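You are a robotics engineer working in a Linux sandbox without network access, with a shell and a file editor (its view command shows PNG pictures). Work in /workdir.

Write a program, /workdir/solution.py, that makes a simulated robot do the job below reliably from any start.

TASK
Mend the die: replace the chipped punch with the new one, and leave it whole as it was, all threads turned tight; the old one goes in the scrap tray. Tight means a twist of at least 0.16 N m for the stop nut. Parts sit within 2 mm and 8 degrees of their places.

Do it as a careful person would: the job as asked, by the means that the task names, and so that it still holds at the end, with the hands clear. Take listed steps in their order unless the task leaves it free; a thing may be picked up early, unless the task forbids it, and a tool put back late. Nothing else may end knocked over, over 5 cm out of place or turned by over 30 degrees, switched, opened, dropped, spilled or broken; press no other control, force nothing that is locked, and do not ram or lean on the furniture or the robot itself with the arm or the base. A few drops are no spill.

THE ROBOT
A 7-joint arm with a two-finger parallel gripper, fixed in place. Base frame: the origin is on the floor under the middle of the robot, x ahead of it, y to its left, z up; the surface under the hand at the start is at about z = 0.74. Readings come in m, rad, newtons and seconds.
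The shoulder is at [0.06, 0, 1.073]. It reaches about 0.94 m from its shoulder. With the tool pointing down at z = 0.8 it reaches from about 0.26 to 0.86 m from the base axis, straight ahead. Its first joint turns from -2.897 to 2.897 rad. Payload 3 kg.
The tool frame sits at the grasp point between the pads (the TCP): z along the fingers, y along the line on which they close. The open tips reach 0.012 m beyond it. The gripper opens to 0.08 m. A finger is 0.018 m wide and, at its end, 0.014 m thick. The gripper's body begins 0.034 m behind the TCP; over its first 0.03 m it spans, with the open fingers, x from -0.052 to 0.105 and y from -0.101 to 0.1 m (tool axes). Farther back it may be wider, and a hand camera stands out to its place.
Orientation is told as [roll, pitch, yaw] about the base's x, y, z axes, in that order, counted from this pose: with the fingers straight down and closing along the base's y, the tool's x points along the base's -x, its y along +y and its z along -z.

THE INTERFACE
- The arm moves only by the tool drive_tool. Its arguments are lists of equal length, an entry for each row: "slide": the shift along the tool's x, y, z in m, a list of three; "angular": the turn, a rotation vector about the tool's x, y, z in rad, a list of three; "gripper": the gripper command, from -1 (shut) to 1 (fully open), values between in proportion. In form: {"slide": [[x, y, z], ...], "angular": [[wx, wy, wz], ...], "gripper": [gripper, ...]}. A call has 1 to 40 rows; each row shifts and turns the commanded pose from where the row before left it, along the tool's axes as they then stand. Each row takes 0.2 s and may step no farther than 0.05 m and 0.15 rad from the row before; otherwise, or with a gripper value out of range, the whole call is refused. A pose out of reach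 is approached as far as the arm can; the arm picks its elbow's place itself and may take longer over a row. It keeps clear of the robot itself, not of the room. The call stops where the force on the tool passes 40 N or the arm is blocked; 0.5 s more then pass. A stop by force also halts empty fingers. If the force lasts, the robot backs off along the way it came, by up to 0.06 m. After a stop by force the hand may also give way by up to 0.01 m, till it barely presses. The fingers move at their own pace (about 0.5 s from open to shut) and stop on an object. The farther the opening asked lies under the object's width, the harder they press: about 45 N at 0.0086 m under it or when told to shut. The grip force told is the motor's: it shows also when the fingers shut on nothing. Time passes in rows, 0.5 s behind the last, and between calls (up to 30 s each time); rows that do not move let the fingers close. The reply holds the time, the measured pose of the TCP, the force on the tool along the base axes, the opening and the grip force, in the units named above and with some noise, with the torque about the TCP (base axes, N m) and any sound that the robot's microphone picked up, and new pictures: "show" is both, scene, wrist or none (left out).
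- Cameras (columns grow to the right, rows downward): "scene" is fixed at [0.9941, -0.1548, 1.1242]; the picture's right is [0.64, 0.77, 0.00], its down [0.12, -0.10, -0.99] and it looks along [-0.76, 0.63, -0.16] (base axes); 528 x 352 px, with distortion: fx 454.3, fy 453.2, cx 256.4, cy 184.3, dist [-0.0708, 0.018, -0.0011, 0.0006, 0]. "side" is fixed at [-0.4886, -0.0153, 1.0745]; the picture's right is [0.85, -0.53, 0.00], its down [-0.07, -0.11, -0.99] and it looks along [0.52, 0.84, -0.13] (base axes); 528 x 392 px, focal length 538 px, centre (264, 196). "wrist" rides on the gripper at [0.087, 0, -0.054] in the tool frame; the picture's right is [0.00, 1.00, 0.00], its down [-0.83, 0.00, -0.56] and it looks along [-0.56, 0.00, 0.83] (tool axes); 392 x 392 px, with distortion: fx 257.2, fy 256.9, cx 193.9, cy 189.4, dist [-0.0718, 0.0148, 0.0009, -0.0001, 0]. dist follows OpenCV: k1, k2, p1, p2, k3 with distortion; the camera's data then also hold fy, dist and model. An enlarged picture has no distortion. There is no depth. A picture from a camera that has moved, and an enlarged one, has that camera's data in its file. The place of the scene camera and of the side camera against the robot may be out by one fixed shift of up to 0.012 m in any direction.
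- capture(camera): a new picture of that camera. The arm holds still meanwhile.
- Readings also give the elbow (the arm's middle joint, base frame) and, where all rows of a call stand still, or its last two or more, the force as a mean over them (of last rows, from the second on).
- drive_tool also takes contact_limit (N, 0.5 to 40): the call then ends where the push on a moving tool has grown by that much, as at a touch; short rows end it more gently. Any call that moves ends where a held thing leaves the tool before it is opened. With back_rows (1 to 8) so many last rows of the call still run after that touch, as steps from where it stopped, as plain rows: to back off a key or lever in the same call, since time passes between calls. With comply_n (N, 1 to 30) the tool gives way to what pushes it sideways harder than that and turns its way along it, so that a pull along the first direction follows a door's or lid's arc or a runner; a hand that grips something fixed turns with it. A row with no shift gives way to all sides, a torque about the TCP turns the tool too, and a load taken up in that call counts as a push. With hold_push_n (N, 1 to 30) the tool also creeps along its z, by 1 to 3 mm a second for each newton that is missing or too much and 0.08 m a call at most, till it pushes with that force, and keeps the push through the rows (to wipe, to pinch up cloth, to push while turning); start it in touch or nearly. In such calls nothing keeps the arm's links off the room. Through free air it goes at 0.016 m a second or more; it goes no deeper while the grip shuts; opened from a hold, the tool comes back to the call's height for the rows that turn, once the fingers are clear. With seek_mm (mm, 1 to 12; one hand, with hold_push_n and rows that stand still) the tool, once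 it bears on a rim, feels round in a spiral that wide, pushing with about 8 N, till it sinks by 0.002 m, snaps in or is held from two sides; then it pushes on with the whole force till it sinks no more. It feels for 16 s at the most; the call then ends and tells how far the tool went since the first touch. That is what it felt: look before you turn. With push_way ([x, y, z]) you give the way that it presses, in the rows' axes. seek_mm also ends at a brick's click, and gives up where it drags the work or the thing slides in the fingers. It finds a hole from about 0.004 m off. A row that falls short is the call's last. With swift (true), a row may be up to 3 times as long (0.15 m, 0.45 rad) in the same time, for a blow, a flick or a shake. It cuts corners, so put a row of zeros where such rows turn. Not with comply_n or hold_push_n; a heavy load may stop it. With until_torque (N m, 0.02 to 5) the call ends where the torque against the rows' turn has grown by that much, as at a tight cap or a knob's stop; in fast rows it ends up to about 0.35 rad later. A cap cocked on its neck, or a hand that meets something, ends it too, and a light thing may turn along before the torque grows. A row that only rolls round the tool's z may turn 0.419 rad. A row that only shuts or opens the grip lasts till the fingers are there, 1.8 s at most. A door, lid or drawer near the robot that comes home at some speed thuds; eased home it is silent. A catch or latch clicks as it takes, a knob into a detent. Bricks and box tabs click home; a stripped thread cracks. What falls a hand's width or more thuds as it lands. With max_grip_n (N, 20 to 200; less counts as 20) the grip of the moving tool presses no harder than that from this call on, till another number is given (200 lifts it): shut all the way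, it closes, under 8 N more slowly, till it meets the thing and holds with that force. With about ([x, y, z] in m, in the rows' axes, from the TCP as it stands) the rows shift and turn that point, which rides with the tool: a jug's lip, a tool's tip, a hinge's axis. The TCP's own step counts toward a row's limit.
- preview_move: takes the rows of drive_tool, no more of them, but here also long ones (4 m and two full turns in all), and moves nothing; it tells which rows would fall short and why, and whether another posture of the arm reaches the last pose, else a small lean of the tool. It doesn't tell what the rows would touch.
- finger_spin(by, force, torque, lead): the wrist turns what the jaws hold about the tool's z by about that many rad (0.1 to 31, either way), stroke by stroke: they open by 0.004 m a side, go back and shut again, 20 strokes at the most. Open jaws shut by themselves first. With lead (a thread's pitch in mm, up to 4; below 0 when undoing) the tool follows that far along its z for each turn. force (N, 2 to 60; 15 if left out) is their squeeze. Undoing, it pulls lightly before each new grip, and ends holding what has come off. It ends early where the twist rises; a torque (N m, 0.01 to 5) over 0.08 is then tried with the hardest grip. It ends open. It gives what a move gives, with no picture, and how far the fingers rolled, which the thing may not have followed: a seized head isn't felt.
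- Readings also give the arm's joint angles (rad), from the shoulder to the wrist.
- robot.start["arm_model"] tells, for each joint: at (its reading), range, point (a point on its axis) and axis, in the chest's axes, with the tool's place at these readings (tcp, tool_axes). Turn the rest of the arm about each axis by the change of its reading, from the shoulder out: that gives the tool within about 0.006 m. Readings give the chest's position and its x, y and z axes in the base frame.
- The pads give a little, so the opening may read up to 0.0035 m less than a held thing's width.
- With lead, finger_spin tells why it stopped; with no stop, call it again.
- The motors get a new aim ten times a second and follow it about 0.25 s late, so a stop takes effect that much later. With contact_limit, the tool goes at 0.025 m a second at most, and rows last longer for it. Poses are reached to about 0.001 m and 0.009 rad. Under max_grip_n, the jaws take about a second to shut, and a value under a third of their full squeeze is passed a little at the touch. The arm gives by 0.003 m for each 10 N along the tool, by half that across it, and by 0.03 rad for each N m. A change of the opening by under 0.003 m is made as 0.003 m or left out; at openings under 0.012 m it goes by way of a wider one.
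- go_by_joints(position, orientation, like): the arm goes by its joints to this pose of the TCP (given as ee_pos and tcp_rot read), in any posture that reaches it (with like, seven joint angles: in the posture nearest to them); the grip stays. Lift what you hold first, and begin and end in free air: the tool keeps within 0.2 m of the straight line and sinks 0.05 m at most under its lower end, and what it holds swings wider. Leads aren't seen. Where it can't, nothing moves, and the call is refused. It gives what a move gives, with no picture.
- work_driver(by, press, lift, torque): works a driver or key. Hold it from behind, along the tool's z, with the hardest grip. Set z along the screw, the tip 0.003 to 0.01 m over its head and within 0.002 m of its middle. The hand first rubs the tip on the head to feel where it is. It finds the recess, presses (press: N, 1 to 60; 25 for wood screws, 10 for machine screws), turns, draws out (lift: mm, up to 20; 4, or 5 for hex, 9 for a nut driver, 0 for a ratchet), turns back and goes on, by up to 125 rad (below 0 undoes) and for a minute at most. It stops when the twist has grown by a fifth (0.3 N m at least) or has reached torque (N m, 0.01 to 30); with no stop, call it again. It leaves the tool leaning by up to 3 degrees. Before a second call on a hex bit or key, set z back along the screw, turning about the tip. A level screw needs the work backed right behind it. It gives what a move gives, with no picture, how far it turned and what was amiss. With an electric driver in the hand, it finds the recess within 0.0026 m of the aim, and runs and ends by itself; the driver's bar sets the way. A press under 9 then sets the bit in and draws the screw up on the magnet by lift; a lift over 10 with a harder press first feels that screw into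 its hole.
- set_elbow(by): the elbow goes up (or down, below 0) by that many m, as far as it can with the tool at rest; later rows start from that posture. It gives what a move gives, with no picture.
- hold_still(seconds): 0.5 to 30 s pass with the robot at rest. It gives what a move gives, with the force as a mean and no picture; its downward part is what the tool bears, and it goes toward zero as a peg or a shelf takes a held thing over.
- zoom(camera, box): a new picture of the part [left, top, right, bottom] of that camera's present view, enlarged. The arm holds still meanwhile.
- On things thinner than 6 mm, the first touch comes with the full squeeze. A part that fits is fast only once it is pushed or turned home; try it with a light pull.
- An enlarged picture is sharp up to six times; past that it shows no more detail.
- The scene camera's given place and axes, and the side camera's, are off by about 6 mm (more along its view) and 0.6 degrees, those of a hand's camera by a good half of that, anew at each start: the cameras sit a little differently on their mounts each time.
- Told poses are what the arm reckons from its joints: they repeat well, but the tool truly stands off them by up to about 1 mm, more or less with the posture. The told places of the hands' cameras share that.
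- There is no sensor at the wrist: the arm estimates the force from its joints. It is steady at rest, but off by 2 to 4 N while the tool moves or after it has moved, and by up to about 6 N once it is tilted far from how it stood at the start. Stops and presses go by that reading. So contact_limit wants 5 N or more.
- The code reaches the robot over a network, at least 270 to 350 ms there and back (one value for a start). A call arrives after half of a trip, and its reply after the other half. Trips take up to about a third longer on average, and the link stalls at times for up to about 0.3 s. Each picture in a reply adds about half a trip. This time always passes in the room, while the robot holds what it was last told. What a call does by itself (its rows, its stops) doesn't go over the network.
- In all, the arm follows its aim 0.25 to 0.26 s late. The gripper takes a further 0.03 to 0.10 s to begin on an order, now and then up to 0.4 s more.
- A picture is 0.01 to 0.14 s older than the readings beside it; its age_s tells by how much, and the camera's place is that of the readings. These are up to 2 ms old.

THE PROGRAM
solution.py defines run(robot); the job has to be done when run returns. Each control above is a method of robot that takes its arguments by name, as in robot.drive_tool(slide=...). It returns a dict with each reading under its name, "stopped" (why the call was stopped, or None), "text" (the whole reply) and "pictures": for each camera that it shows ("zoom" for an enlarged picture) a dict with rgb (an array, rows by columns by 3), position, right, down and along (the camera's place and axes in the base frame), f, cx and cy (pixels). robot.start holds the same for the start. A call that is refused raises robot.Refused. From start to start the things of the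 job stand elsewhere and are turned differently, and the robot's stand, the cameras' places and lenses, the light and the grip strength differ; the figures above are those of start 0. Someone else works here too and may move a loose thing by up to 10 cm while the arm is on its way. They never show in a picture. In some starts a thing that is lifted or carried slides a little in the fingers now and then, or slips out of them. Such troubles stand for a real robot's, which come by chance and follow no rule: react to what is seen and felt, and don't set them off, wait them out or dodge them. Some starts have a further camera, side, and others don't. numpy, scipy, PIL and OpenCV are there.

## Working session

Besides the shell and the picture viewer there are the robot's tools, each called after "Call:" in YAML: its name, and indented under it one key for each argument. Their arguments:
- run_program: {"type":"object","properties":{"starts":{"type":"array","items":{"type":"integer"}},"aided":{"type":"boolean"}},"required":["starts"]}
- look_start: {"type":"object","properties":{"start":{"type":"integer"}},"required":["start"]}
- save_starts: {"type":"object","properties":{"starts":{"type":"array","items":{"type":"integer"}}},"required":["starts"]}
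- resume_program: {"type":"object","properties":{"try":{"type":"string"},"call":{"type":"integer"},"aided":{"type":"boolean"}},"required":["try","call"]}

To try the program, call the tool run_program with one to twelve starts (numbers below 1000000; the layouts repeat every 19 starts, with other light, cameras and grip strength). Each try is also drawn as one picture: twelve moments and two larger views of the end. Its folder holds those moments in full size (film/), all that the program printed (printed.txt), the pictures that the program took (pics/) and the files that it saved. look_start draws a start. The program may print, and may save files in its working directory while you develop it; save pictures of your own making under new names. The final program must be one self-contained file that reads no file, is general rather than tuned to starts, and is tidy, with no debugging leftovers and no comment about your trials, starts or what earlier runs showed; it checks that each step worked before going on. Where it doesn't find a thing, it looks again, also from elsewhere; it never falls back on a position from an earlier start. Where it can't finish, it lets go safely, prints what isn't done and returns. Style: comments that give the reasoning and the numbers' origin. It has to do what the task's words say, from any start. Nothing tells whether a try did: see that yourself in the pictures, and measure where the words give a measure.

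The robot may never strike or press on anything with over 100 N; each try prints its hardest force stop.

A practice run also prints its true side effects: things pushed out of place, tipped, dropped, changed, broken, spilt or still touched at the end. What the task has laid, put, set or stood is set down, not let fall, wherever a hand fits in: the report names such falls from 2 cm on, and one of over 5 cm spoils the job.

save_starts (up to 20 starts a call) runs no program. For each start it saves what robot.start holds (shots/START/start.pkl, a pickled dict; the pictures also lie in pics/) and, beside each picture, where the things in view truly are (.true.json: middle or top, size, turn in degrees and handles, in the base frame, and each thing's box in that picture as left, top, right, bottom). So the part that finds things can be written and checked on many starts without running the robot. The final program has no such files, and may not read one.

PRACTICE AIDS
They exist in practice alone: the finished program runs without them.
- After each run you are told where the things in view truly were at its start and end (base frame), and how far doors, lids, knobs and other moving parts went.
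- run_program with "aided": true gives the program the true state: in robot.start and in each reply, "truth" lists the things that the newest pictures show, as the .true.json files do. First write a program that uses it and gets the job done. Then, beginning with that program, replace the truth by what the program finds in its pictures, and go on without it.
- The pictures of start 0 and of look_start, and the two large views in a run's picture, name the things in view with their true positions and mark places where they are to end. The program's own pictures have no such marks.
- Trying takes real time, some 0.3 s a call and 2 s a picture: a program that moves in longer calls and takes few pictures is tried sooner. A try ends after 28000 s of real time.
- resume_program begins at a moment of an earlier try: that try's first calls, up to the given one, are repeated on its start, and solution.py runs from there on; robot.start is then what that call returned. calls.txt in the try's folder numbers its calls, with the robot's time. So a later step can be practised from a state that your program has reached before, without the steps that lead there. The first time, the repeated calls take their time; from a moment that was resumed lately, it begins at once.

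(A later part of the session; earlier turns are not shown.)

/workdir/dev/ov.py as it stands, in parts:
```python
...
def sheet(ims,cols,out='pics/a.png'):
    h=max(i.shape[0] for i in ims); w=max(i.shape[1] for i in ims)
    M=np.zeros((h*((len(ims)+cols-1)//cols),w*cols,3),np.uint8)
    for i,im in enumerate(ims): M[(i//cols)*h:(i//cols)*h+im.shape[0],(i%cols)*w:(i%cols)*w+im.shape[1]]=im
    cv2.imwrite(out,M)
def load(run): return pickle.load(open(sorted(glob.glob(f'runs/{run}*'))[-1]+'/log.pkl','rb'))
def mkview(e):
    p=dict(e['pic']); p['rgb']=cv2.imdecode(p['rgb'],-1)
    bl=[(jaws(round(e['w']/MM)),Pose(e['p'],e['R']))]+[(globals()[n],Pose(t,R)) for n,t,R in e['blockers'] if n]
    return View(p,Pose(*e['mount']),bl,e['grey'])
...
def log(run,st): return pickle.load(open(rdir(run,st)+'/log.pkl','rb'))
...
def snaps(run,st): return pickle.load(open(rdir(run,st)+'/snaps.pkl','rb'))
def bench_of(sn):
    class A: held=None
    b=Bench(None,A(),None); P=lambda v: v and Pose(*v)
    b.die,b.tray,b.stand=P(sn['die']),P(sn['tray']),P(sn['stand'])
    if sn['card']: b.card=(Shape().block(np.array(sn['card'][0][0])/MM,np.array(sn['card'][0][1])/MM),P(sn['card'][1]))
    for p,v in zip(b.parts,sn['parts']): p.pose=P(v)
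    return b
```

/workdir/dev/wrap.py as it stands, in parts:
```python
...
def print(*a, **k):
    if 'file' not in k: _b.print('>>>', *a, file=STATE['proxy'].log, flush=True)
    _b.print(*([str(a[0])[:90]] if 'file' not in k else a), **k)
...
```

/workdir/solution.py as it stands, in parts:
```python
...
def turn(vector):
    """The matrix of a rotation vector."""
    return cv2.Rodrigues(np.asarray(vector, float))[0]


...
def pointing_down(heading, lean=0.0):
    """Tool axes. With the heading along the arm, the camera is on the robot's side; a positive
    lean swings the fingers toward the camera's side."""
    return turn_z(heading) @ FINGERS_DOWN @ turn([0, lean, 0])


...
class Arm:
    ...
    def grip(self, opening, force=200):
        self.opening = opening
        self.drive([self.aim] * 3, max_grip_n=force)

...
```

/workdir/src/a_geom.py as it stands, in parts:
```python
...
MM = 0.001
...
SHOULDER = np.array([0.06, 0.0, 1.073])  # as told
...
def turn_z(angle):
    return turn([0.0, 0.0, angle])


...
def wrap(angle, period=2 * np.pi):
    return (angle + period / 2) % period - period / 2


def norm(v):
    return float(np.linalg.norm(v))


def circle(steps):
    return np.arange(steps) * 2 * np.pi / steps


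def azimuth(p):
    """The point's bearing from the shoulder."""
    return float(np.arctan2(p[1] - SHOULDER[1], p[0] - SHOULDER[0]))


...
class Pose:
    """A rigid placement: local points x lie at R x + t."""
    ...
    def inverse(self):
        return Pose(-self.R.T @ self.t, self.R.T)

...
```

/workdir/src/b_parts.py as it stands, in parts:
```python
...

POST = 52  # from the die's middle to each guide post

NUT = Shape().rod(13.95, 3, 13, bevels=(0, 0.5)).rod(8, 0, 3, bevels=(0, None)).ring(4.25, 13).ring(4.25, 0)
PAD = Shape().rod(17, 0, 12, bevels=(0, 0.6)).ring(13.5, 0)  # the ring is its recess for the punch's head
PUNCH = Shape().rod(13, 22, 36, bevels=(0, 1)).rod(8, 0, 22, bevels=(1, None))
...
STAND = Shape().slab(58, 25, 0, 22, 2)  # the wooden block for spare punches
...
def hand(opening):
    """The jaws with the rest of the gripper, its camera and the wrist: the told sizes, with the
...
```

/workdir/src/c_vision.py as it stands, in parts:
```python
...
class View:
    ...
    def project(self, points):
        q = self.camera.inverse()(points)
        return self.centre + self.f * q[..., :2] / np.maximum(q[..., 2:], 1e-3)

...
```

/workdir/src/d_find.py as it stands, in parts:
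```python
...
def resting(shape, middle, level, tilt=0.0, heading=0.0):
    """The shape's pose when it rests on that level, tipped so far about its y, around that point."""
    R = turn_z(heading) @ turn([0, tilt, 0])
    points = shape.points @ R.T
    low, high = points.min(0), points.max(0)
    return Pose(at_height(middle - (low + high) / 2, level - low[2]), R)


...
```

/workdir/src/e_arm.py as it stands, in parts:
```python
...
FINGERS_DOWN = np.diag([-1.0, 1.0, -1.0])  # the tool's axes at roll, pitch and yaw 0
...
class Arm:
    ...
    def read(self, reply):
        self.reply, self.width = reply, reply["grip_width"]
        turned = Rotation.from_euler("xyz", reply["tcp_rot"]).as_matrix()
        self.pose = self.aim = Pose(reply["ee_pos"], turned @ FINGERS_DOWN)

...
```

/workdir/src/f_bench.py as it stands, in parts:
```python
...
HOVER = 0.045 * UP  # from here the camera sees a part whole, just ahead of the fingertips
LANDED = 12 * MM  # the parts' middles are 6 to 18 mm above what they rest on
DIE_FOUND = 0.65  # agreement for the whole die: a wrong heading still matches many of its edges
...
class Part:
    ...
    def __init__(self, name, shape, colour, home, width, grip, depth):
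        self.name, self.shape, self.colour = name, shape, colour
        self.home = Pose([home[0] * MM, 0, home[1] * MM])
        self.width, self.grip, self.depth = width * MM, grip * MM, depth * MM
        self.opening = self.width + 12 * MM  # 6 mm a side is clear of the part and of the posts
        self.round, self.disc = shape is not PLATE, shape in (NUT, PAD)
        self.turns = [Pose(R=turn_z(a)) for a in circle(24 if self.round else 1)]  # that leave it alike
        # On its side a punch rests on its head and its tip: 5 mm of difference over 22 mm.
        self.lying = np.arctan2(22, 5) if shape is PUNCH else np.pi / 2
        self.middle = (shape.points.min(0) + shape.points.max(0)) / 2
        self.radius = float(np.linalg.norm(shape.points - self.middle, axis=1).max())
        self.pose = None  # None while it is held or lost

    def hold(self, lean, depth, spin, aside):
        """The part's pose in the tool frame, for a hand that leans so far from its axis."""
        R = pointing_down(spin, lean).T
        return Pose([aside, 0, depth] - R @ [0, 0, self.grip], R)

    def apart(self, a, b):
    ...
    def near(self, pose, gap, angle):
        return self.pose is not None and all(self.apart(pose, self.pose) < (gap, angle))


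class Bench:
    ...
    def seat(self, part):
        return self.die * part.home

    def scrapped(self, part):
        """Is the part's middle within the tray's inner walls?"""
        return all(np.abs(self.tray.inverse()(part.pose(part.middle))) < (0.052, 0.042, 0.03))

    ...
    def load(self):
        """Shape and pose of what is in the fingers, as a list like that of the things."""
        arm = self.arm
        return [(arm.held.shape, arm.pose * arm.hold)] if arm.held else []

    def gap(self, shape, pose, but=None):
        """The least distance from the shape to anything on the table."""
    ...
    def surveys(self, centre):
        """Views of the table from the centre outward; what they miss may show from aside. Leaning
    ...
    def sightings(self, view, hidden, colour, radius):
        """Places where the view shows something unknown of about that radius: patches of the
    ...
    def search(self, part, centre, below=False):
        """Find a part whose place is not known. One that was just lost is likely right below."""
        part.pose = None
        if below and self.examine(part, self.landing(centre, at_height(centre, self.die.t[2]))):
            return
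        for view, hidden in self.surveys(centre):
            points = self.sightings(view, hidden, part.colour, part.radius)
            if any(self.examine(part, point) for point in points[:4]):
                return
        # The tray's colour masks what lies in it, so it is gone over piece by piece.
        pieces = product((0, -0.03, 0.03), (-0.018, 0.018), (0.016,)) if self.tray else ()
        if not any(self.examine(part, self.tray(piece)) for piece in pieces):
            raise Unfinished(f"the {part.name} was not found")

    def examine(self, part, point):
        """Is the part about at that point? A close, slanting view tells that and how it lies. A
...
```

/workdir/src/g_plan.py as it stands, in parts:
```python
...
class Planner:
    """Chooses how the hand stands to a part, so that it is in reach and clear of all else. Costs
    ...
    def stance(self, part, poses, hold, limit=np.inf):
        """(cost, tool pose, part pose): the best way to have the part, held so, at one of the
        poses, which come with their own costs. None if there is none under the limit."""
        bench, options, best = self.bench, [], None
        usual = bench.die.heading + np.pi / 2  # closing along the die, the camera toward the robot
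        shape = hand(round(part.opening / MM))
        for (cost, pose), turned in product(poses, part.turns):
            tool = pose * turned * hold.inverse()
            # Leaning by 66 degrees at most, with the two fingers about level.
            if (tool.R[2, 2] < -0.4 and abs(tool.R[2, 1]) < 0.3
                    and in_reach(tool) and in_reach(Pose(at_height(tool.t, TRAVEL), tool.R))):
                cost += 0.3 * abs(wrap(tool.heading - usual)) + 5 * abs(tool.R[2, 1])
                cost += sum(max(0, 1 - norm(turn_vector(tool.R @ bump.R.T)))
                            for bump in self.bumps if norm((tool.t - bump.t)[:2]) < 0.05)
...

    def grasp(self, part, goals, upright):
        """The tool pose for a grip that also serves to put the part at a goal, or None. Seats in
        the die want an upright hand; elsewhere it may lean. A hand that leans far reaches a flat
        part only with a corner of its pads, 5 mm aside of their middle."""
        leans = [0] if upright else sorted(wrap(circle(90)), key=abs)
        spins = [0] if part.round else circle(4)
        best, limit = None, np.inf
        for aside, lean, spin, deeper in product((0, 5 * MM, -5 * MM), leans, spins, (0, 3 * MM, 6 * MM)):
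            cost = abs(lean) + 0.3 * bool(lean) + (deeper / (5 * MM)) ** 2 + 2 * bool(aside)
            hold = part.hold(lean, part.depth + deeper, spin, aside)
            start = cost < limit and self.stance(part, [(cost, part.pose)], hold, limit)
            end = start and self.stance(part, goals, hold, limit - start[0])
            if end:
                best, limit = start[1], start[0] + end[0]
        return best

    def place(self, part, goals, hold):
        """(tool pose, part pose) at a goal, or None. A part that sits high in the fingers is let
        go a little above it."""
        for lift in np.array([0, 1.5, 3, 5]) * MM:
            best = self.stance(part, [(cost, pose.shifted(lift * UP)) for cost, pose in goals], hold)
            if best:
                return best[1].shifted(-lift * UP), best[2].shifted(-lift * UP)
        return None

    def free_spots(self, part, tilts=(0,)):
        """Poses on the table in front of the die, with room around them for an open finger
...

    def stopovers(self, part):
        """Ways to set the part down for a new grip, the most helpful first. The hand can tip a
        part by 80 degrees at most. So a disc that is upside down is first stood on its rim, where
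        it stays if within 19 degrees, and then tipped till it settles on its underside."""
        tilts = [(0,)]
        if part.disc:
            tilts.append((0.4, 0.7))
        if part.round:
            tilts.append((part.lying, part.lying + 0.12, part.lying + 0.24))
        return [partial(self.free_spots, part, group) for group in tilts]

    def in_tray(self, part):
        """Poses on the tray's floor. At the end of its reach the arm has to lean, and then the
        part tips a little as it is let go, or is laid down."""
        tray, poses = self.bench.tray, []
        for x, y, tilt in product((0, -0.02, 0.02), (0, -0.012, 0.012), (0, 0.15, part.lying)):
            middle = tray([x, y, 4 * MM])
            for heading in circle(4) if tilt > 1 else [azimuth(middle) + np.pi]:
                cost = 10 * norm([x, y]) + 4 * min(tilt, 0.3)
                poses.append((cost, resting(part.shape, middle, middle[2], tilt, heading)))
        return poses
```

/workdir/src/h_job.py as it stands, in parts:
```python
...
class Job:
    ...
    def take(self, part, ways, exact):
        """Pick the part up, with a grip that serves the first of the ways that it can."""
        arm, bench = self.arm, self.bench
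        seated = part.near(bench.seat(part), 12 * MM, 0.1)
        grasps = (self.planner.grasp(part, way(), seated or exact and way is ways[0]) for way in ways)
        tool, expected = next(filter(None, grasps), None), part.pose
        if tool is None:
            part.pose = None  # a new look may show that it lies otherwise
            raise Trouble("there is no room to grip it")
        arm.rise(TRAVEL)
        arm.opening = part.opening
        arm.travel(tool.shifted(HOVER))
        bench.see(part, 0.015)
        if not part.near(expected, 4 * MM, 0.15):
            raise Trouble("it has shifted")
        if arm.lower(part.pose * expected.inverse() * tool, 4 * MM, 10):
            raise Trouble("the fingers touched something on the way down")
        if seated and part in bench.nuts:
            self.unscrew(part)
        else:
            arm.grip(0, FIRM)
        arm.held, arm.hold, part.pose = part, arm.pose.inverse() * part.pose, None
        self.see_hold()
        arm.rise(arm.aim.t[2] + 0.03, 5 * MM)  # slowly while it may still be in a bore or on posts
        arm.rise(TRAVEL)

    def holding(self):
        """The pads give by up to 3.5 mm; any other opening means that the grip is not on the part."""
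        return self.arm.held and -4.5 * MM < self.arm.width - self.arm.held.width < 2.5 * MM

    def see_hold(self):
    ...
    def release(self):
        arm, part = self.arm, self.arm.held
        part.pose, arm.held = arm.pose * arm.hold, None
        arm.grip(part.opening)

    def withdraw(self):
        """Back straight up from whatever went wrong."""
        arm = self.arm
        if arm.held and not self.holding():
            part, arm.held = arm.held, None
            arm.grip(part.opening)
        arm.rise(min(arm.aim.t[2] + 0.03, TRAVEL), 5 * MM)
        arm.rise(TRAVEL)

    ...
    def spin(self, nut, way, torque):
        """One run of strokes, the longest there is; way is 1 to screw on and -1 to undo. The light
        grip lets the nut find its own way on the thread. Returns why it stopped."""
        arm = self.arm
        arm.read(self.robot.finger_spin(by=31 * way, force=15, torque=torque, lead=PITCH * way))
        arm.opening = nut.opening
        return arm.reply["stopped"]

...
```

```bash
cd /workdir && cat > dev/t28.py <<'EOF'
exec(open('dev/ov.py').read())
import re
L={}
for d in sorted(glob.glob('runs/018_start*')+glob.glob('runs/019_start*')+glob.glob('runs/020_start*')):
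    run,st=re.search(r'(\d+)_start(\d+)',d).groups(); S=snaps(run,st)
    if len(S)>8 and not (run=='019' and st=='112'): L[int(st)%19]=S[1]
pickle.dump(L,open('dev/layouts.pkl','wb'))
for k in sorted(L):
    b=bench_of(L[k]); f=lambda p: p and (np.round(b.die.inverse()(p.t)[:2]/MM).astype(int).tolist(), round(np.degrees(wrap(p.heading-b.die.heading,np.pi))))
    r=lambda p: round(norm((p.t-SHOULDER)[:2]),3)
    print(k,'die r',r(b.die),'off-axis',round(np.degrees(wrap(b.die.heading+np.pi/2-azimuth(b.die.t)))),'punch',f(b.new.pose)[0],r(b.new.pose),'gap',round(b.gap(PUNCH,b.new.pose,but=b.new)/MM),'tray',f(b.tray),r(b.tray),'stand',f(b.stand),'card',b.card and f(b.card[1]))
EOF
python dev/t28.py
```

```text
0 die r 0.762 off-axis -5 punch [145, -45] 0.718 gap 41 tray ([336, 19], 0) 0.823 stand ([190, 100], 0) card ([-12, 172], 4)
1 die r 0.635 off-axis -19 punch [-106, 94] 0.761 gap 44 tray ([336, 19], 0) 0.632 stand ([190, 99], 0) card ([-5, 158], 2)
2 die r 0.726 off-axis -34 punch [81, 128] 0.799 gap 38 tray ([334, 20], 0) 0.624 stand ([189, 99], 0) card ([-12, 178], 4)
3 die r 0.688 off-axis -14 punch [175, -50] 0.618 gap 72 tray ([336, 20], 0) 0.708 stand ([190, 100], 0) card ([-17, 155], 6)
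4 die r 0.717 off-axis -40 punch [208, 100] 0.697 gap 17 tray ([335, 21], 0) 0.584 stand ([196, 51], 15) card ([12, 176], -4)
5 die r 0.726 off-axis -35 punch [44, 52] 0.746 gap 4 tray ([168, -16], 77) 0.63 stand ([189, 99], 0) card ([-1, 138], 1)
6 die r 0.733 off-axis -12 punch [236, 31] 0.753 gap 31 tray ([335, 20], 0) 0.759 stand ([190, 100], 0) card ([-1, 82], 1)
7 die r 0.73 off-axis -17 punch [-43, 100] 0.839 gap 48 tray ([171, -24], 51) 0.677 stand ([191, 100], 0) card ([0, 156], 0)
8 die r 0.635 off-axis -19 punch [-143, 73] 0.759 gap 51 tray ([336, 19], 0) 0.632 stand ([190, 99], 0) card ([3, 142], -1)
9 die r 0.765 off-axis -24 punch [113, -105] 0.627 gap 57 tray ([335, 20], 0) 0.721 stand ([190, 100], 0) card ([19, 185], -6)
10 die r 0.657 off-axis -33 punch [3, 98] 0.739 gap 46 tray ([335, 20], 0) 0.57 stand ([190, 100], 0) card ([11, 160], -4)
11 die r 0.606 off-axis 9 punch [-103, 25] 0.625 gap 4 tray ([335, 20], 0) 0.751 stand ([190, 100], 0) card ([-7, 186], 2)
12 die r 0.77 off-axis -5 punch [79, -62] 0.705 gap 11 tray ([336, 19], 0) 0.832 stand ([190, 99], 0) card ([-4, 180], 1)
13 die r 0.61 off-axis -10 punch [-143, 89] 0.734 gap 61 tray ([335, 20], 0) 0.66 stand ([190, 100], 0) card ([8, 188], -2)
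14 die r 0.708 off-axis -9 punch [-83, -61] 0.667 gap 10 tray ([335, 19], 0) 0.754 stand ([190, 99], 0) card ([-11, 103], 6)
15 die r 0.76 off-axis -19 punch [198, -42] 0.678 gap 70 tray ([335, 17], 0) 0.74 stand ([190, 97], 0) card ([-6, 126], 3)
16 die r 0.765 off-axis -24 punch [162, 95] 0.809 gap 1 tray ([336, 18], 0) 0.72 stand ([135, 69], -20) card ([-6, 186], 2)
17 die r 0.765 off-axis -24 punch [40, 81] 0.826 gap 29 tray ([336, 19], 0) 0.721 stand ([191, 98], 0) card ([-18, 165], 6)
18 die r 0.675 off-axis -27 punch [-25, 90] 0.767 gap 38 tray ([336, 19], 0) 0.621 stand ([191, 99], 0) card ([-2, 154], 1)
```

```bash
cd /workdir && cat > dev/t29.py <<'EOF'
exec(open('dev/ov.py').read())
L=pickle.load(open('dev/layouts.pkl','rb'))
def chain(b,pl,part,goal,exact):
    ways=[goal,*pl.stopovers(part)]; out=[]
    for n in range(6):
        seated=part.near(b.seat(part),12*MM,0.1)
        for i,w in enumerate(ways):
            g=pl.grasp(part,w(),seated or exact and i==0)
            if g: break
        else: return False,out+['NOGRIP']
        hold=g.inverse()*part.pose; p0=part.pose; part.pose=None
        askew=exact and (Pose(R=FINGERS_DOWN)*hold).tilt>0.12
        for k,w2 in list(enumerate(ways))[int(askew):]:
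            p=pl.place(part,w2(),hold)
            if p: break
        else: return False,out+['NOPLACE']
        out.append(f'{i}/{k} lean {np.degrees(np.pi-g.tilt):.0f}>{np.degrees(np.pi-p[0].tilt):.0f} tilt {np.degrees(p0.tilt):.0f}>{np.degrees(p[1].tilt):.0f}')
        part.pose=p[1]
        if k and 0<part.pose.tilt<0.8: part.pose=resting(part.shape,part.pose(part.middle),b.die.t[2])
        elif k and 1.2<part.pose.tilt<1.9: 
            ax=part.pose.R[:,2]; part.pose=resting(part.shape,part.pose(part.middle),b.die.t[2],part.lying,np.arctan2(ax[1],ax[0]))
        if k==0: return True,out
    return False,out+['LOOP']
def scene(seed):
    rng=np.random.default_rng(seed); k=int(rng.integers(19)); b=bench_of(L[k]); lying=seed%3==0
    while True:
        xy=[rng.uniform(-0.16,0.25),rng.uniform(-0.12,0.135)]; hd=rng.uniform(-np.pi,np.pi)
        b.new.pose=resting(PUNCH,b.die([*xy,0]),b.die.t[2],b.new.lying*lying,hd)
        if b.gap(PUNCH,b.new.pose,but=b.new)>1*MM and norm((b.new.pose.t-SHOULDER)[:2])<0.845 and not b.scrapped(b.new): break
    return b,f'{seed} L{k} {"lying" if lying else "stand"} {np.round(np.array(xy)/MM)} hd {np.degrees(wrap(hd-b.die.heading)):.0f} r {norm((b.new.pose.t-SHOULDER)[:2]):.3f} gap {b.gap(PUNCH,b.new.pose,but=b.new)/MM:.0f}'
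def one(seed):
    b,s=scene(seed); pl=Planner(b); t=time.time(); keep=''
    todo=[(p,partial(pl.free_spots,p),False) for p in (*b.nuts,b.plate,b.pad)]+[(b.old,partial(pl.in_tray,b.old),False)]
    todo+=[(p,partial(lambda p:[(0,b.seat(p))],p),True) for p in (b.new,b.pad,b.plate,*b.nuts)]
    for p,g,ex in todo:
        ok,out=chain(b,pl,p,g,ex)
        if p is b.new: keep=out
        if not ok: return f'FAIL {s} {p.name} {out} {time.time()-t:.0f}s'
    return f'ok {s} {keep} {time.time()-t:.0f}s'
if __name__=='__main__':
    from multiprocessing import Pool
    seeds=eval(sys.argv[1])
    with Pool(2) as p:
        for l in p.imap(one,seeds): print(l,flush=True)
EOF
OMP_NUM_THREADS=1 timeout 560 python dev/t29.py "range(300)" > /tmp/mc.txt; wc -l /tmp/mc.txt; awk '{print $1,$4}' /tmp/mc.txt | sort | uniq -c; grep FAIL /tmp/mc.txt
```

```text
300 /tmp/mc.txt
     22 FAIL lying
     78 ok lying
    200 ok stand
FAIL 3 L15 lying [-63.  84.] hd 74 r 0.844 gap 21 new punch ['NOGRIP'] 2s
FAIL 30 L2 lying [ 16. -96.] hd 123 r 0.619 gap 37 new punch ['2/2 lean 1>1 tilt 77>77', '2/2 lean 17>17 tilt 77>77', '2/2 lean 17>17 tilt 77>77', '2/2 lean 17>17 tilt 77>77', '2/2 lean 17>17 tilt 77>77', '2/2 lean 17>17 tilt 77>77', 'LOOP'] 29s
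FAIL 39 L18 lying [ 61. -85.] hd 20 r 0.572 gap 30 new punch ['2/2 lean 24>19 tilt 77>77', '2/2 lean 17>17 tilt 77>77', '2/2 lean 17>17 tilt 77>77', '2/2 lean 17>17 tilt 77>77', '2/2 lean 17>17 tilt 77>77', '2/2 lean 17>17 tilt 77>77', 'LOOP'] 28s
FAIL 42 L1 lying [20. 99.] hd 161 r 0.712 gap 44 new punch ['NOGRIP'] 3s
FAIL 45 L17 lying [57. 75.] hd -158 r 0.818 gap 19 new punch ['NOGRIP'] 3s
FAIL 51 L7 lying [-34. -55.] hd -10 r 0.700 gap 1 new punch ['NOGRIP'] 4s
FAIL 54 L5 lying [  53. -100.] hd 118 r 0.595 gap 40 new punch ['2/2 lean 9>9 tilt 77>77', '2/2 lean 17>17 tilt 77>77', '2/2 lean 17>17 tilt 77>77', '2/2 lean 17>17 tilt 77>77', '2/2 lean 17>17 tilt 77>77', '2/2 lean 17>17 tilt 77>77', 'LOOP'] 29s
FAIL 69 L1 lying [ 56. 101.] hd 174 r 0.711 gap 47 new punch ['NOGRIP'] 4s
FAIL 75 L12 lying [-97.  49.] hd -159 r 0.834 gap 2 new punch ['NOGRIP'] 3s
FAIL 84 L12 lying [-67.  67.] hd -172 r 0.844 gap 12 new punch ['NOGRIP'] 2s
FAIL 90 L12 lying [120.  12.] hd 105 r 0.762 gap 10 new punch ['NOGRIP'] 3s
FAIL 114 L3 lying [ 50. 108.] hd -6 r 0.788 gap 44 new punch ['NOGRIP'] 3s
FAIL 117 L2 lying [  1. -74.] hd 111 r 0.648 gap 14 new punch ['2/2 lean 11>11 tilt 77>77', '2/2 lean 17>17 tilt 77>77', '2/2 lean 17>17 tilt 77>77', '2/2 lean 17>17 tilt 77>77', '2/2 lean 17>17 tilt 77>77', '2/2 lean 17>17 tilt 77>77', 'LOOP'] 30s
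FAIL 186 L0 lying [100. 102.] hd 80 r 0.844 gap 18 new punch ['NOGRIP'] 3s
FAIL 195 L5 lying [ 89. -76.] hd -30 r 0.632 gap 12 new punch ['NOGRIP'] 5s
FAIL 234 L8 lying [46. 73.] hd -142 r 0.702 gap 15 new punch ['NOGRIP'] 6s
FAIL 252 L16 lying [55. 86.] hd 116 r 0.807 gap 3 new punch ['NOGRIP'] 3s
FAIL 255 L3 lying [36. 79.] hd 164 r 0.750 gap 27 new punch ['NOGRIP'] 3s
FAIL 258 L9 lying [ 66. 105.] hd 126 r 0.822 gap 45 new punch ['NOGRIP'] 2s
FAIL 282 L14 lying [-88.  64.] hd 165 r 0.778 gap 10 new punch ['NOGRIP'] 3s
FAIL 291 L0 lying [38. 70.] hd -164 r 0.836 gap 15 new punch ['NOGRIP'] 3s
FAIL 294 L2 lying [-23.  85.] hd -35 r 0.829 gap 27 new punch ['NOGRIP'] 3s
```

```bash
cd /workdir && cat > dev/t30.py <<'EOF'
exec(open('dev/t29.py').read().split('if __name__')[0])
def scene(seed):
    rng=np.random.default_rng(seed); k=int(rng.integers(19)); b=bench_of(L[k])
    for _ in range(2000):
        b.new.pose=None; b.stand=None
        st=b.die*Pose([0.19+rng.uniform(-0.08,0.08),0.1+rng.uniform(-0.08,0.08),0],turn_z(rng.uniform(-0.45,0.45)))
        if b.gap(STAND,st)<3*MM: continue
        b.stand=st
        xy=np.array([0.175,0.1])+rng.uniform(-0.04,0.04,2); hd=rng.uniform(-np.pi,np.pi)
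        b.new.pose=resting(PUNCH,b.die([*xy,0]),b.die.t[2],b.new.lying,hd)
        if b.gap(PUNCH,b.new.pose,but=b.new)>1*MM and norm((b.new.pose.t-SHOULDER)[:2])<0.86: break
    else: return scene(seed+10000)
    return b,f'{seed} L{k} lying {np.round(np.array(xy)/MM)} hd {np.degrees(wrap(hd-b.die.heading)):.0f} r {norm((b.new.pose.t-SHOULDER)[:2]):.3f} gap {b.gap(PUNCH,b.new.pose,but=b.new)/MM:.0f}'
if __name__=='__main__':
    from multiprocessing import Pool
    with Pool(2) as p:
        for l in p.imap(one,eval(sys.argv[1])): print(l,flush=True)
EOF
OMP_NUM_THREADS=1 timeout 500 python dev/t30.py "range(80)" > /tmp/mc2.txt; awk '{print $1}' /tmp/mc2.txt | sort | uniq -c; grep FAIL /tmp/mc2.txt | cut -c1-150
cat > dev/t31.py <<'EOF'
exec(open('dev/ov.py').read())
ims=[]
for run,st in (('020',111),('020',99),('018',59),('018',66)):
    S=snaps(run,st); b=bench_of(S[1]); e=[e for e in log(run,st) if e['tag']=='survey'][0]; v=mkview(e)
    # the stand's top, seen from straight above, 4 px a mm
    xs,ys=np.meshgrid(np.arange(-70,70,0.4),np.arange(40,-40,-0.4)); P=b.stand(np.stack([xs,ys,xs*0+22],-1)*MM)
    im=cv2.remap(v.rgb[:,:,::-1].copy(),v.project(P).astype(np.float32),None,cv2.INTER_CUBIC)
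    for x in (-30,30): cv2.circle(im,(int((x+70)/0.4),100),int(9/0.4),(0,0,255),1)
    ims.append(im)
sheet(ims,4)
EOF
python dev/t31.py
```

```text
     19 FAIL
     61 ok
FAIL 5 L12 lying [139.  91.] hd 102 r 0.842 gap 27 new punch ['NOGRIP'] 2s
FAIL 8 L13 lying [154.  81.] hd -24 r 0.690 gap 2 new punch ['NOGRIP'] 4s
FAIL 11 L2 lying [179. 138.] hd -16 r 0.786 gap 3 new punch ['NOGRIP'] 3s
FAIL 16 L10 lying [157. 136.] hd 18 r 0.713 gap 3 new punch ['NOGRIP'] 6s
FAIL 18 L16 lying [181.  98.] hd -46 r 0.825 gap 8 new punch ['NOGRIP'] 3s
FAIL 21 L5 lying [165. 122.] hd 34 r 0.755 gap 4 new punch ['NOGRIP'] 5s
FAIL 22 L14 lying [161.  77.] hd -163 r 0.788 gap 9 new punch ['NOGRIP'] 5s
FAIL 25 L9 lying [159.  92.] hd -22 r 0.819 gap 2 new punch ['NOGRIP'] 3s
FAIL 36 L7 lying [196. 134.] hd 138 r 0.820 gap 5 new punch ['NOGRIP'] 2s
FAIL 40 L10 lying [158. 116.] hd -38 r 0.712 gap 13 new punch ['NOGRIP'] 3s
FAIL 45 L17 lying [185. 127.] hd 170 r 0.830 gap 5 new punch ['NOGRIP'] 2s
FAIL 49 L0 lying [196. 102.] hd 138 r 0.859 gap 27 new punch ['NOGRIP'] 2s
FAIL 51 L7 lying [152.  93.] hd -110 r 0.811 gap 4 new punch ['NOGRIP'] 5s
FAIL 53 L14 lying [143. 113.] hd -155 r 0.824 gap 4 new punch ['NOGRIP'] 4s
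FAIL 56 L6 lying [164. 107.] hd -41 r 0.836 gap 6 new punch ['NOGRIP'] 3s
FAIL 62 L8 lying [186.  95.] hd -151 r 0.705 gap 14 new punch ['NOGRIP'] 6s
FAIL 70 L12 lying [140.  97.] hd 140 r 0.857 gap 4 new punch ['NOGRIP'] 2s
FAIL 75 L12 lying [151.  88.] hd 109 r 0.841 gap 16 new punch ['NOGRIP'] 2s
FAIL 77 L1 lying [138. 125.] hd -16 r 0.738 gap 3 new punch ['NOGRIP'] 4s
```

View /workdir/pics/a.png

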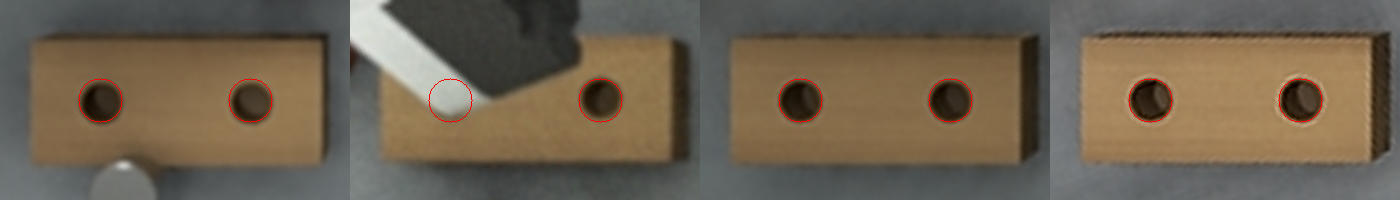

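```bash
cd /workdir && rm -rf dev/src_026 && cp -r src dev/src_026 && cp solution.py dev/solution_026.py && python - <<'EOF'
def sub(p,a,b):
    p='src/'+p; s=open(p).read(); assert s.count(a)==1,(p,a,s.count(a)); open(p,'w').write(s.replace(a,b))
f='f_bench.py'
sub(f,'''LANDED = 12 * MM''','''PLAY = 12 * MM  # the fingers open this much wider than a part: clear of it, and of the posts
LANDED = 12 * MM''')
sub(f,'''        self.opening = self.width + 12 * MM  # 6 mm a side is clear of the part and of the posts
''','')
sub(f,'''    def hold(self, lean, depth, spin, aside):
        """The part's pose in the tool frame, for a hand that leans so far from its axis."""
        R = pointing_down(spin, lean).T
        return Pose([aside, 0, depth] - R @ [0, 0, self.grip], R)
''','''    def hold(self, lean, deeper=0.0, spin=0.0, aside=0.0):
        """The part's pose in the tool frame, for a hand that leans so far from its axis."""
        R = pointing_down(spin, lean).T
        return Pose([aside, 0, self.depth + deeper] - R @ [0, 0, self.grip], R)

    def holds(self, upright):
        """The ways to hold it, with their costs. A hand that leans far reaches a flat part only
        with a corner of its pads, 5 mm aside of their middle. A punch that lies with no room at
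        its sides may still be taken by its two ends."""
        leans = [0] if upright else sorted(wrap(circle(90)), key=abs)
        spins = [0] if self.round else circle(4)
        for aside, lean, spin, deeper in product((0, 5 * MM, -5 * MM), leans, spins, (0, 3 * MM, 6 * MM)):
            cost = abs(lean) + 0.3 * bool(lean) + (deeper / (5 * MM)) ** 2 + 2 * bool(aside)
            yield cost, self.hold(lean, deeper, spin, aside)
        if self.shape is PUNCH and not upright:
            for way, depth in product((1, -1), (10 * MM, 12 * MM)):
                R = turn([way * np.pi / 2, 0, 0])
                yield depth / (3 * MM), Pose([0, 0, depth] - R @ self.middle, R)

    def span(self, hold):
        """Its size between the pads in that hold: its length, if its axis runs from pad to pad."""
        return 2 * self.middle[2] if abs(hold.R[1, 2]) > 0.7 else self.width
''')
sub(f,'''        for view, hidden in self.surveys(centre):
            points = self.sightings(view, hidden, part.colour, part.radius)
            if any(self.examine(part, point) for point in points[:4]):
                return
''','''        holes = [(x * MM, 0, LANDED + 3 * MM) for x in (-HOLE, HOLE)] if part is self.new else []
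        for view, hidden in self.surveys(centre):
            points = self.sightings(view, hidden, part.colour, part.radius)[:4]
            if self.stand and holes:  # a punch in the stand does not show against it
                points, holes = points + list(self.stand(holes)), []
            if any(self.examine(part, point) for point in points):
                return
''')
sub('b_parts.py','''POST = 52  # from the die's middle to each guide post
''','''POST = 52  # from the die's middle to each guide post
HOLE = 30  # from the stand's middle to each of its holes
''')
f='g_plan.py'
sub(f,'''hand(round(part.opening / MM))''','''hand(round((part.span(hold) + PLAY) / MM))''')
s=open('src/'+f).read()
sub(f,s[s.index('    def grasp('):s.index('    def place(')],'''    def grasp(self, part, goals, upright):
        """The tool pose for a grip that also serves to put the part at a goal, or None. Seats in
        the die want an upright hand; elsewhere it may lean."""
        best, limit = None, np.inf
        for cost, hold in part.holds(upright):
            start = cost < limit and self.stance(part, [(cost, part.pose)], hold, limit)
            end = start and self.stance(part, goals, hold, limit - start[0])
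            if end:
                best, limit = start[1], start[0] + end[0]
        return best

''')
s=open('src/'+f).read()
sub(f,s[s.index('    def stopovers('):s.index('    def in_tray(')],'''    def side_spots(self, part):
        """Free spots to lay the part on its side, where a hand that leans by 45 degrees has room
        to take it again and stand it up. A disc stays on its rim if within 19 degrees."""
        hold = part.hold(part.lying - np.pi / 4, 3 * MM)
        poses = self.free_spots(part, (part.lying, part.lying + 0.12, part.lying + 0.24))
        return [(cost, pose) for cost, pose in poses if self.stance(part, [(0, pose)], hold)]

    def stopovers(self, part):
        """Ways to set the part down for a new grip, the most helpful first. The hand can tip a
        part by 80 degrees at most. So a disc that is upside down is first stood on its rim, and
        then tipped till it settles on its underside."""
        ways = [partial(self.free_spots, part)]
        if part.disc:
            ways.append(partial(self.free_spots, part, (0.4, 0.7)))
        if part.round:
            ways.append(partial(self.side_spots, part))
        return ways

''')
f='h_job.py'
sub(f,'''        arm.opening = part.opening
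''','''        arm.opening = part.span(tool.inverse() * expected) + PLAY
''')
sub(f,'''        return self.arm.held and -4.5 * MM < self.arm.width - self.arm.held.width < 2.5 * MM
''','''        arm = self.arm
        return arm.held and -4.5 * MM < arm.width - arm.held.span(arm.hold) < 2.5 * MM
''')
sub(f,'''        part.pose, arm.held = arm.pose * arm.hold, None
        arm.grip(part.opening)
''','''        part.pose, arm.held = arm.pose * arm.hold, None
        arm.grip(part.span(arm.hold) + PLAY)
''')
sub(f,'''            part, arm.held = arm.held, None
            arm.grip(part.opening)
''','''            part, arm.held = arm.held, None
            arm.grip(part.span(arm.hold) + PLAY)
''')
s=open('src/'+f).read(); open('src/'+f,'w').write(s.replace('nut.opening','nut.width + PLAY'))
EOF
grep -n "\.opening" src/*.py | grep -v "arm.opening\|self.opening"; ./mk.sh
OMP_NUM_THREADS=1 timeout 570 python dev/t29.py "range(0,300,3)" > /tmp/mc.txt; awk '{print $1,$4}' /tmp/mc.txt | sort | uniq -c; grep FAIL /tmp/mc.txt | cut -c1-150
```

```text
1546 solution.py
     46 FAIL lying
     54 ok lying
FAIL 3 L15 lying [-63.  84.] hd 74 r 0.844 gap 21 new punch ['NOGRIP'] 3s
FAIL 6 L8 lying [245.  41.] hd 153 r 0.633 gap 16 new punch ['NOGRIP'] 5s
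FAIL 21 L5 lying [88. 61.] hd -58 r 0.753 gap 1 new punch ['NOGRIP'] 5s
FAIL 24 L7 lying [-125.   69.] hd -155 r 0.841 gap 36 new punch ['NOGRIP'] 2s
FAIL 30 L2 lying [ 16. -96.] hd 123 r 0.619 gap 37 new punch ['NOGRIP'] 9s
FAIL 36 L7 lying [  3. 108.] hd 55 r 0.821 gap 30 new punch ['NOGRIP'] 3s
FAIL 39 L18 lying [ 61. -85.] hd 20 r 0.572 gap 30 new punch ['NOGRIP'] 6s
FAIL 42 L1 lying [20. 99.] hd 161 r 0.712 gap 44 new punch ['NOGRIP'] 4s
FAIL 45 L17 lying [57. 75.] hd -158 r 0.818 gap 19 new punch ['NOGRIP'] 3s
FAIL 48 L2 lying [108. 100.] hd 122 r 0.743 gap 6 new punch ['NOGRIP'] 4s
FAIL 51 L7 lying [-34. -55.] hd -10 r 0.700 gap 1 new punch ['NOGRIP'] 4s
FAIL 54 L5 lying [  53. -100.] hd 118 r 0.595 gap 40 new punch ['NOGRIP'] 9s
FAIL 66 L17 lying [ 124. -101.] hd 134 r 0.609 gap 53 new punch ['NOGRIP'] 6s
FAIL 69 L1 lying [ 56. 101.] hd 174 r 0.711 gap 47 new punch ['NOGRIP'] 4s
FAIL 75 L12 lying [-97.  49.] hd -159 r 0.834 gap 2 new punch ['NOGRIP'] 3s
FAIL 81 L1 lying [-73. 113.] hd 130 r 0.747 gap 26 new punch ['NOGRIP'] 3s
FAIL 84 L12 lying [-67.  67.] hd -172 r 0.844 gap 12 new punch ['NOGRIP'] 2s
FAIL 90 L12 lying [120.  12.] hd 105 r 0.762 gap 10 new punch ['NOGRIP'] 3s
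FAIL 114 L3 lying [ 50. 108.] hd -6 r 0.788 gap 44 new punch ['NOGRIP'] 3s
FAIL 117 L2 lying [  1. -74.] hd 111 r 0.648 gap 14 new punch ['NOGRIP'] 8s
FAIL 129 L10 lying [-64. 109.] hd -129 r 0.789 gap 36 new punch ['NOGRIP'] 5s
FAIL 132 L16 lying [226. 127.] hd 14 r 0.827 gap 43 new punch ['NOGRIP'] 5s
FAIL 147 L1 lying [161.  41.] hd 108 r 0.625 gap 12 new punch ['NOGRIP'] 5s
FAIL 150 L9 lying [-116.  -41.] hd 23 r 0.786 gap 6 new punch ['NOGRIP'] 4s
FAIL 162 L10 lying [-158.   32.] hd -3 r 0.792 gap 47 new punch ['NOGRIP'] 3s
FAIL 165 L11 lying [77. 77.] hd -111 r 0.715 gap 17 new punch ['NOGRIP'] 7s
FAIL 186 L0 lying [100. 102.] hd 80 r 0.844 gap 18 new punch ['NOGRIP'] 3s
FAIL 195 L5 lying [ 89. -76.] hd -30 r 0.632 gap 12 new punch ['NOGRIP'] 5s
FAIL 201 L5 lying [ 63. 107.] hd -105 r 0.799 gap 14 new punch ['NOGRIP'] 5s
FAIL 207 L2 lying [ 43. 105.] hd 117 r 0.775 gap 45 new punch ['NOGRIP'] 5s
FAIL 210 L5 lying [-154.   24.] hd 59 r 0.837 gap 44 new punch ['NOGRIP'] 3s
FAIL 213 L3 lying [129. -17.] hd 98 r 0.632 gap 22 new punch ['NOGRIP'] 6s
FAIL 216 L18 lying [139. -30.] hd 124 r 0.576 gap 30 new punch ['NOGRIP'] 5s
FAIL 219 L2 lying [-40.  87.] hd -95 r 0.835 gap 28 new punch ['NOGRIP'] 4s
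FAIL 222 L7 lying [ 207. -100.] hd 110 r 0.583 gap 12 new punch ['NOGRIP'] 5s
FAIL 228 L12 lying [147. -39.] hd 99 r 0.713 gap 40 new punch ['NOGRIP'] 4s
FAIL 234 L8 lying [46. 73.] hd -142 r 0.702 gap 15 new punch ['NOGRIP'] 6s
FAIL 252 L16 lying [55. 86.] hd 116 r 0.807 gap 3 new punch ['NOGRIP'] 3s
FAIL 255 L3 lying [36. 79.] hd 164 r 0.750 gap 27 new punch ['NOGRIP'] 3s
FAIL 258 L9 lying [ 66. 105.] hd 126 r 0.822 gap 45 new punch ['NOGRIP'] 2s
FAIL 264 L2 lying [ 53. -85.] hd 123 r 0.606 gap 25 new punch ['NOGRIP'] 8s
FAIL 267 L10 lying [-2. 89.] hd -82 r 0.751 gap 30 new punch ['NOGRIP'] 6s
FAIL 282 L14 lying [-88.  64.] hd 165 r 0.778 gap 10 new punch ['NOGRIP'] 3s
FAIL 288 L4 lying [-11. 114.] hd -135 r 0.817 gap 44 new punch ['NOGRIP'] 3s
FAIL 291 L0 lying [38. 70.] hd -164 r 0.836 gap 15 new punch ['NOGRIP'] 3s
FAIL 294 L2 lying [-23.  85.] hd -35 r 0.829 gap 27 new punch ['NOGRIP'] 3s
```

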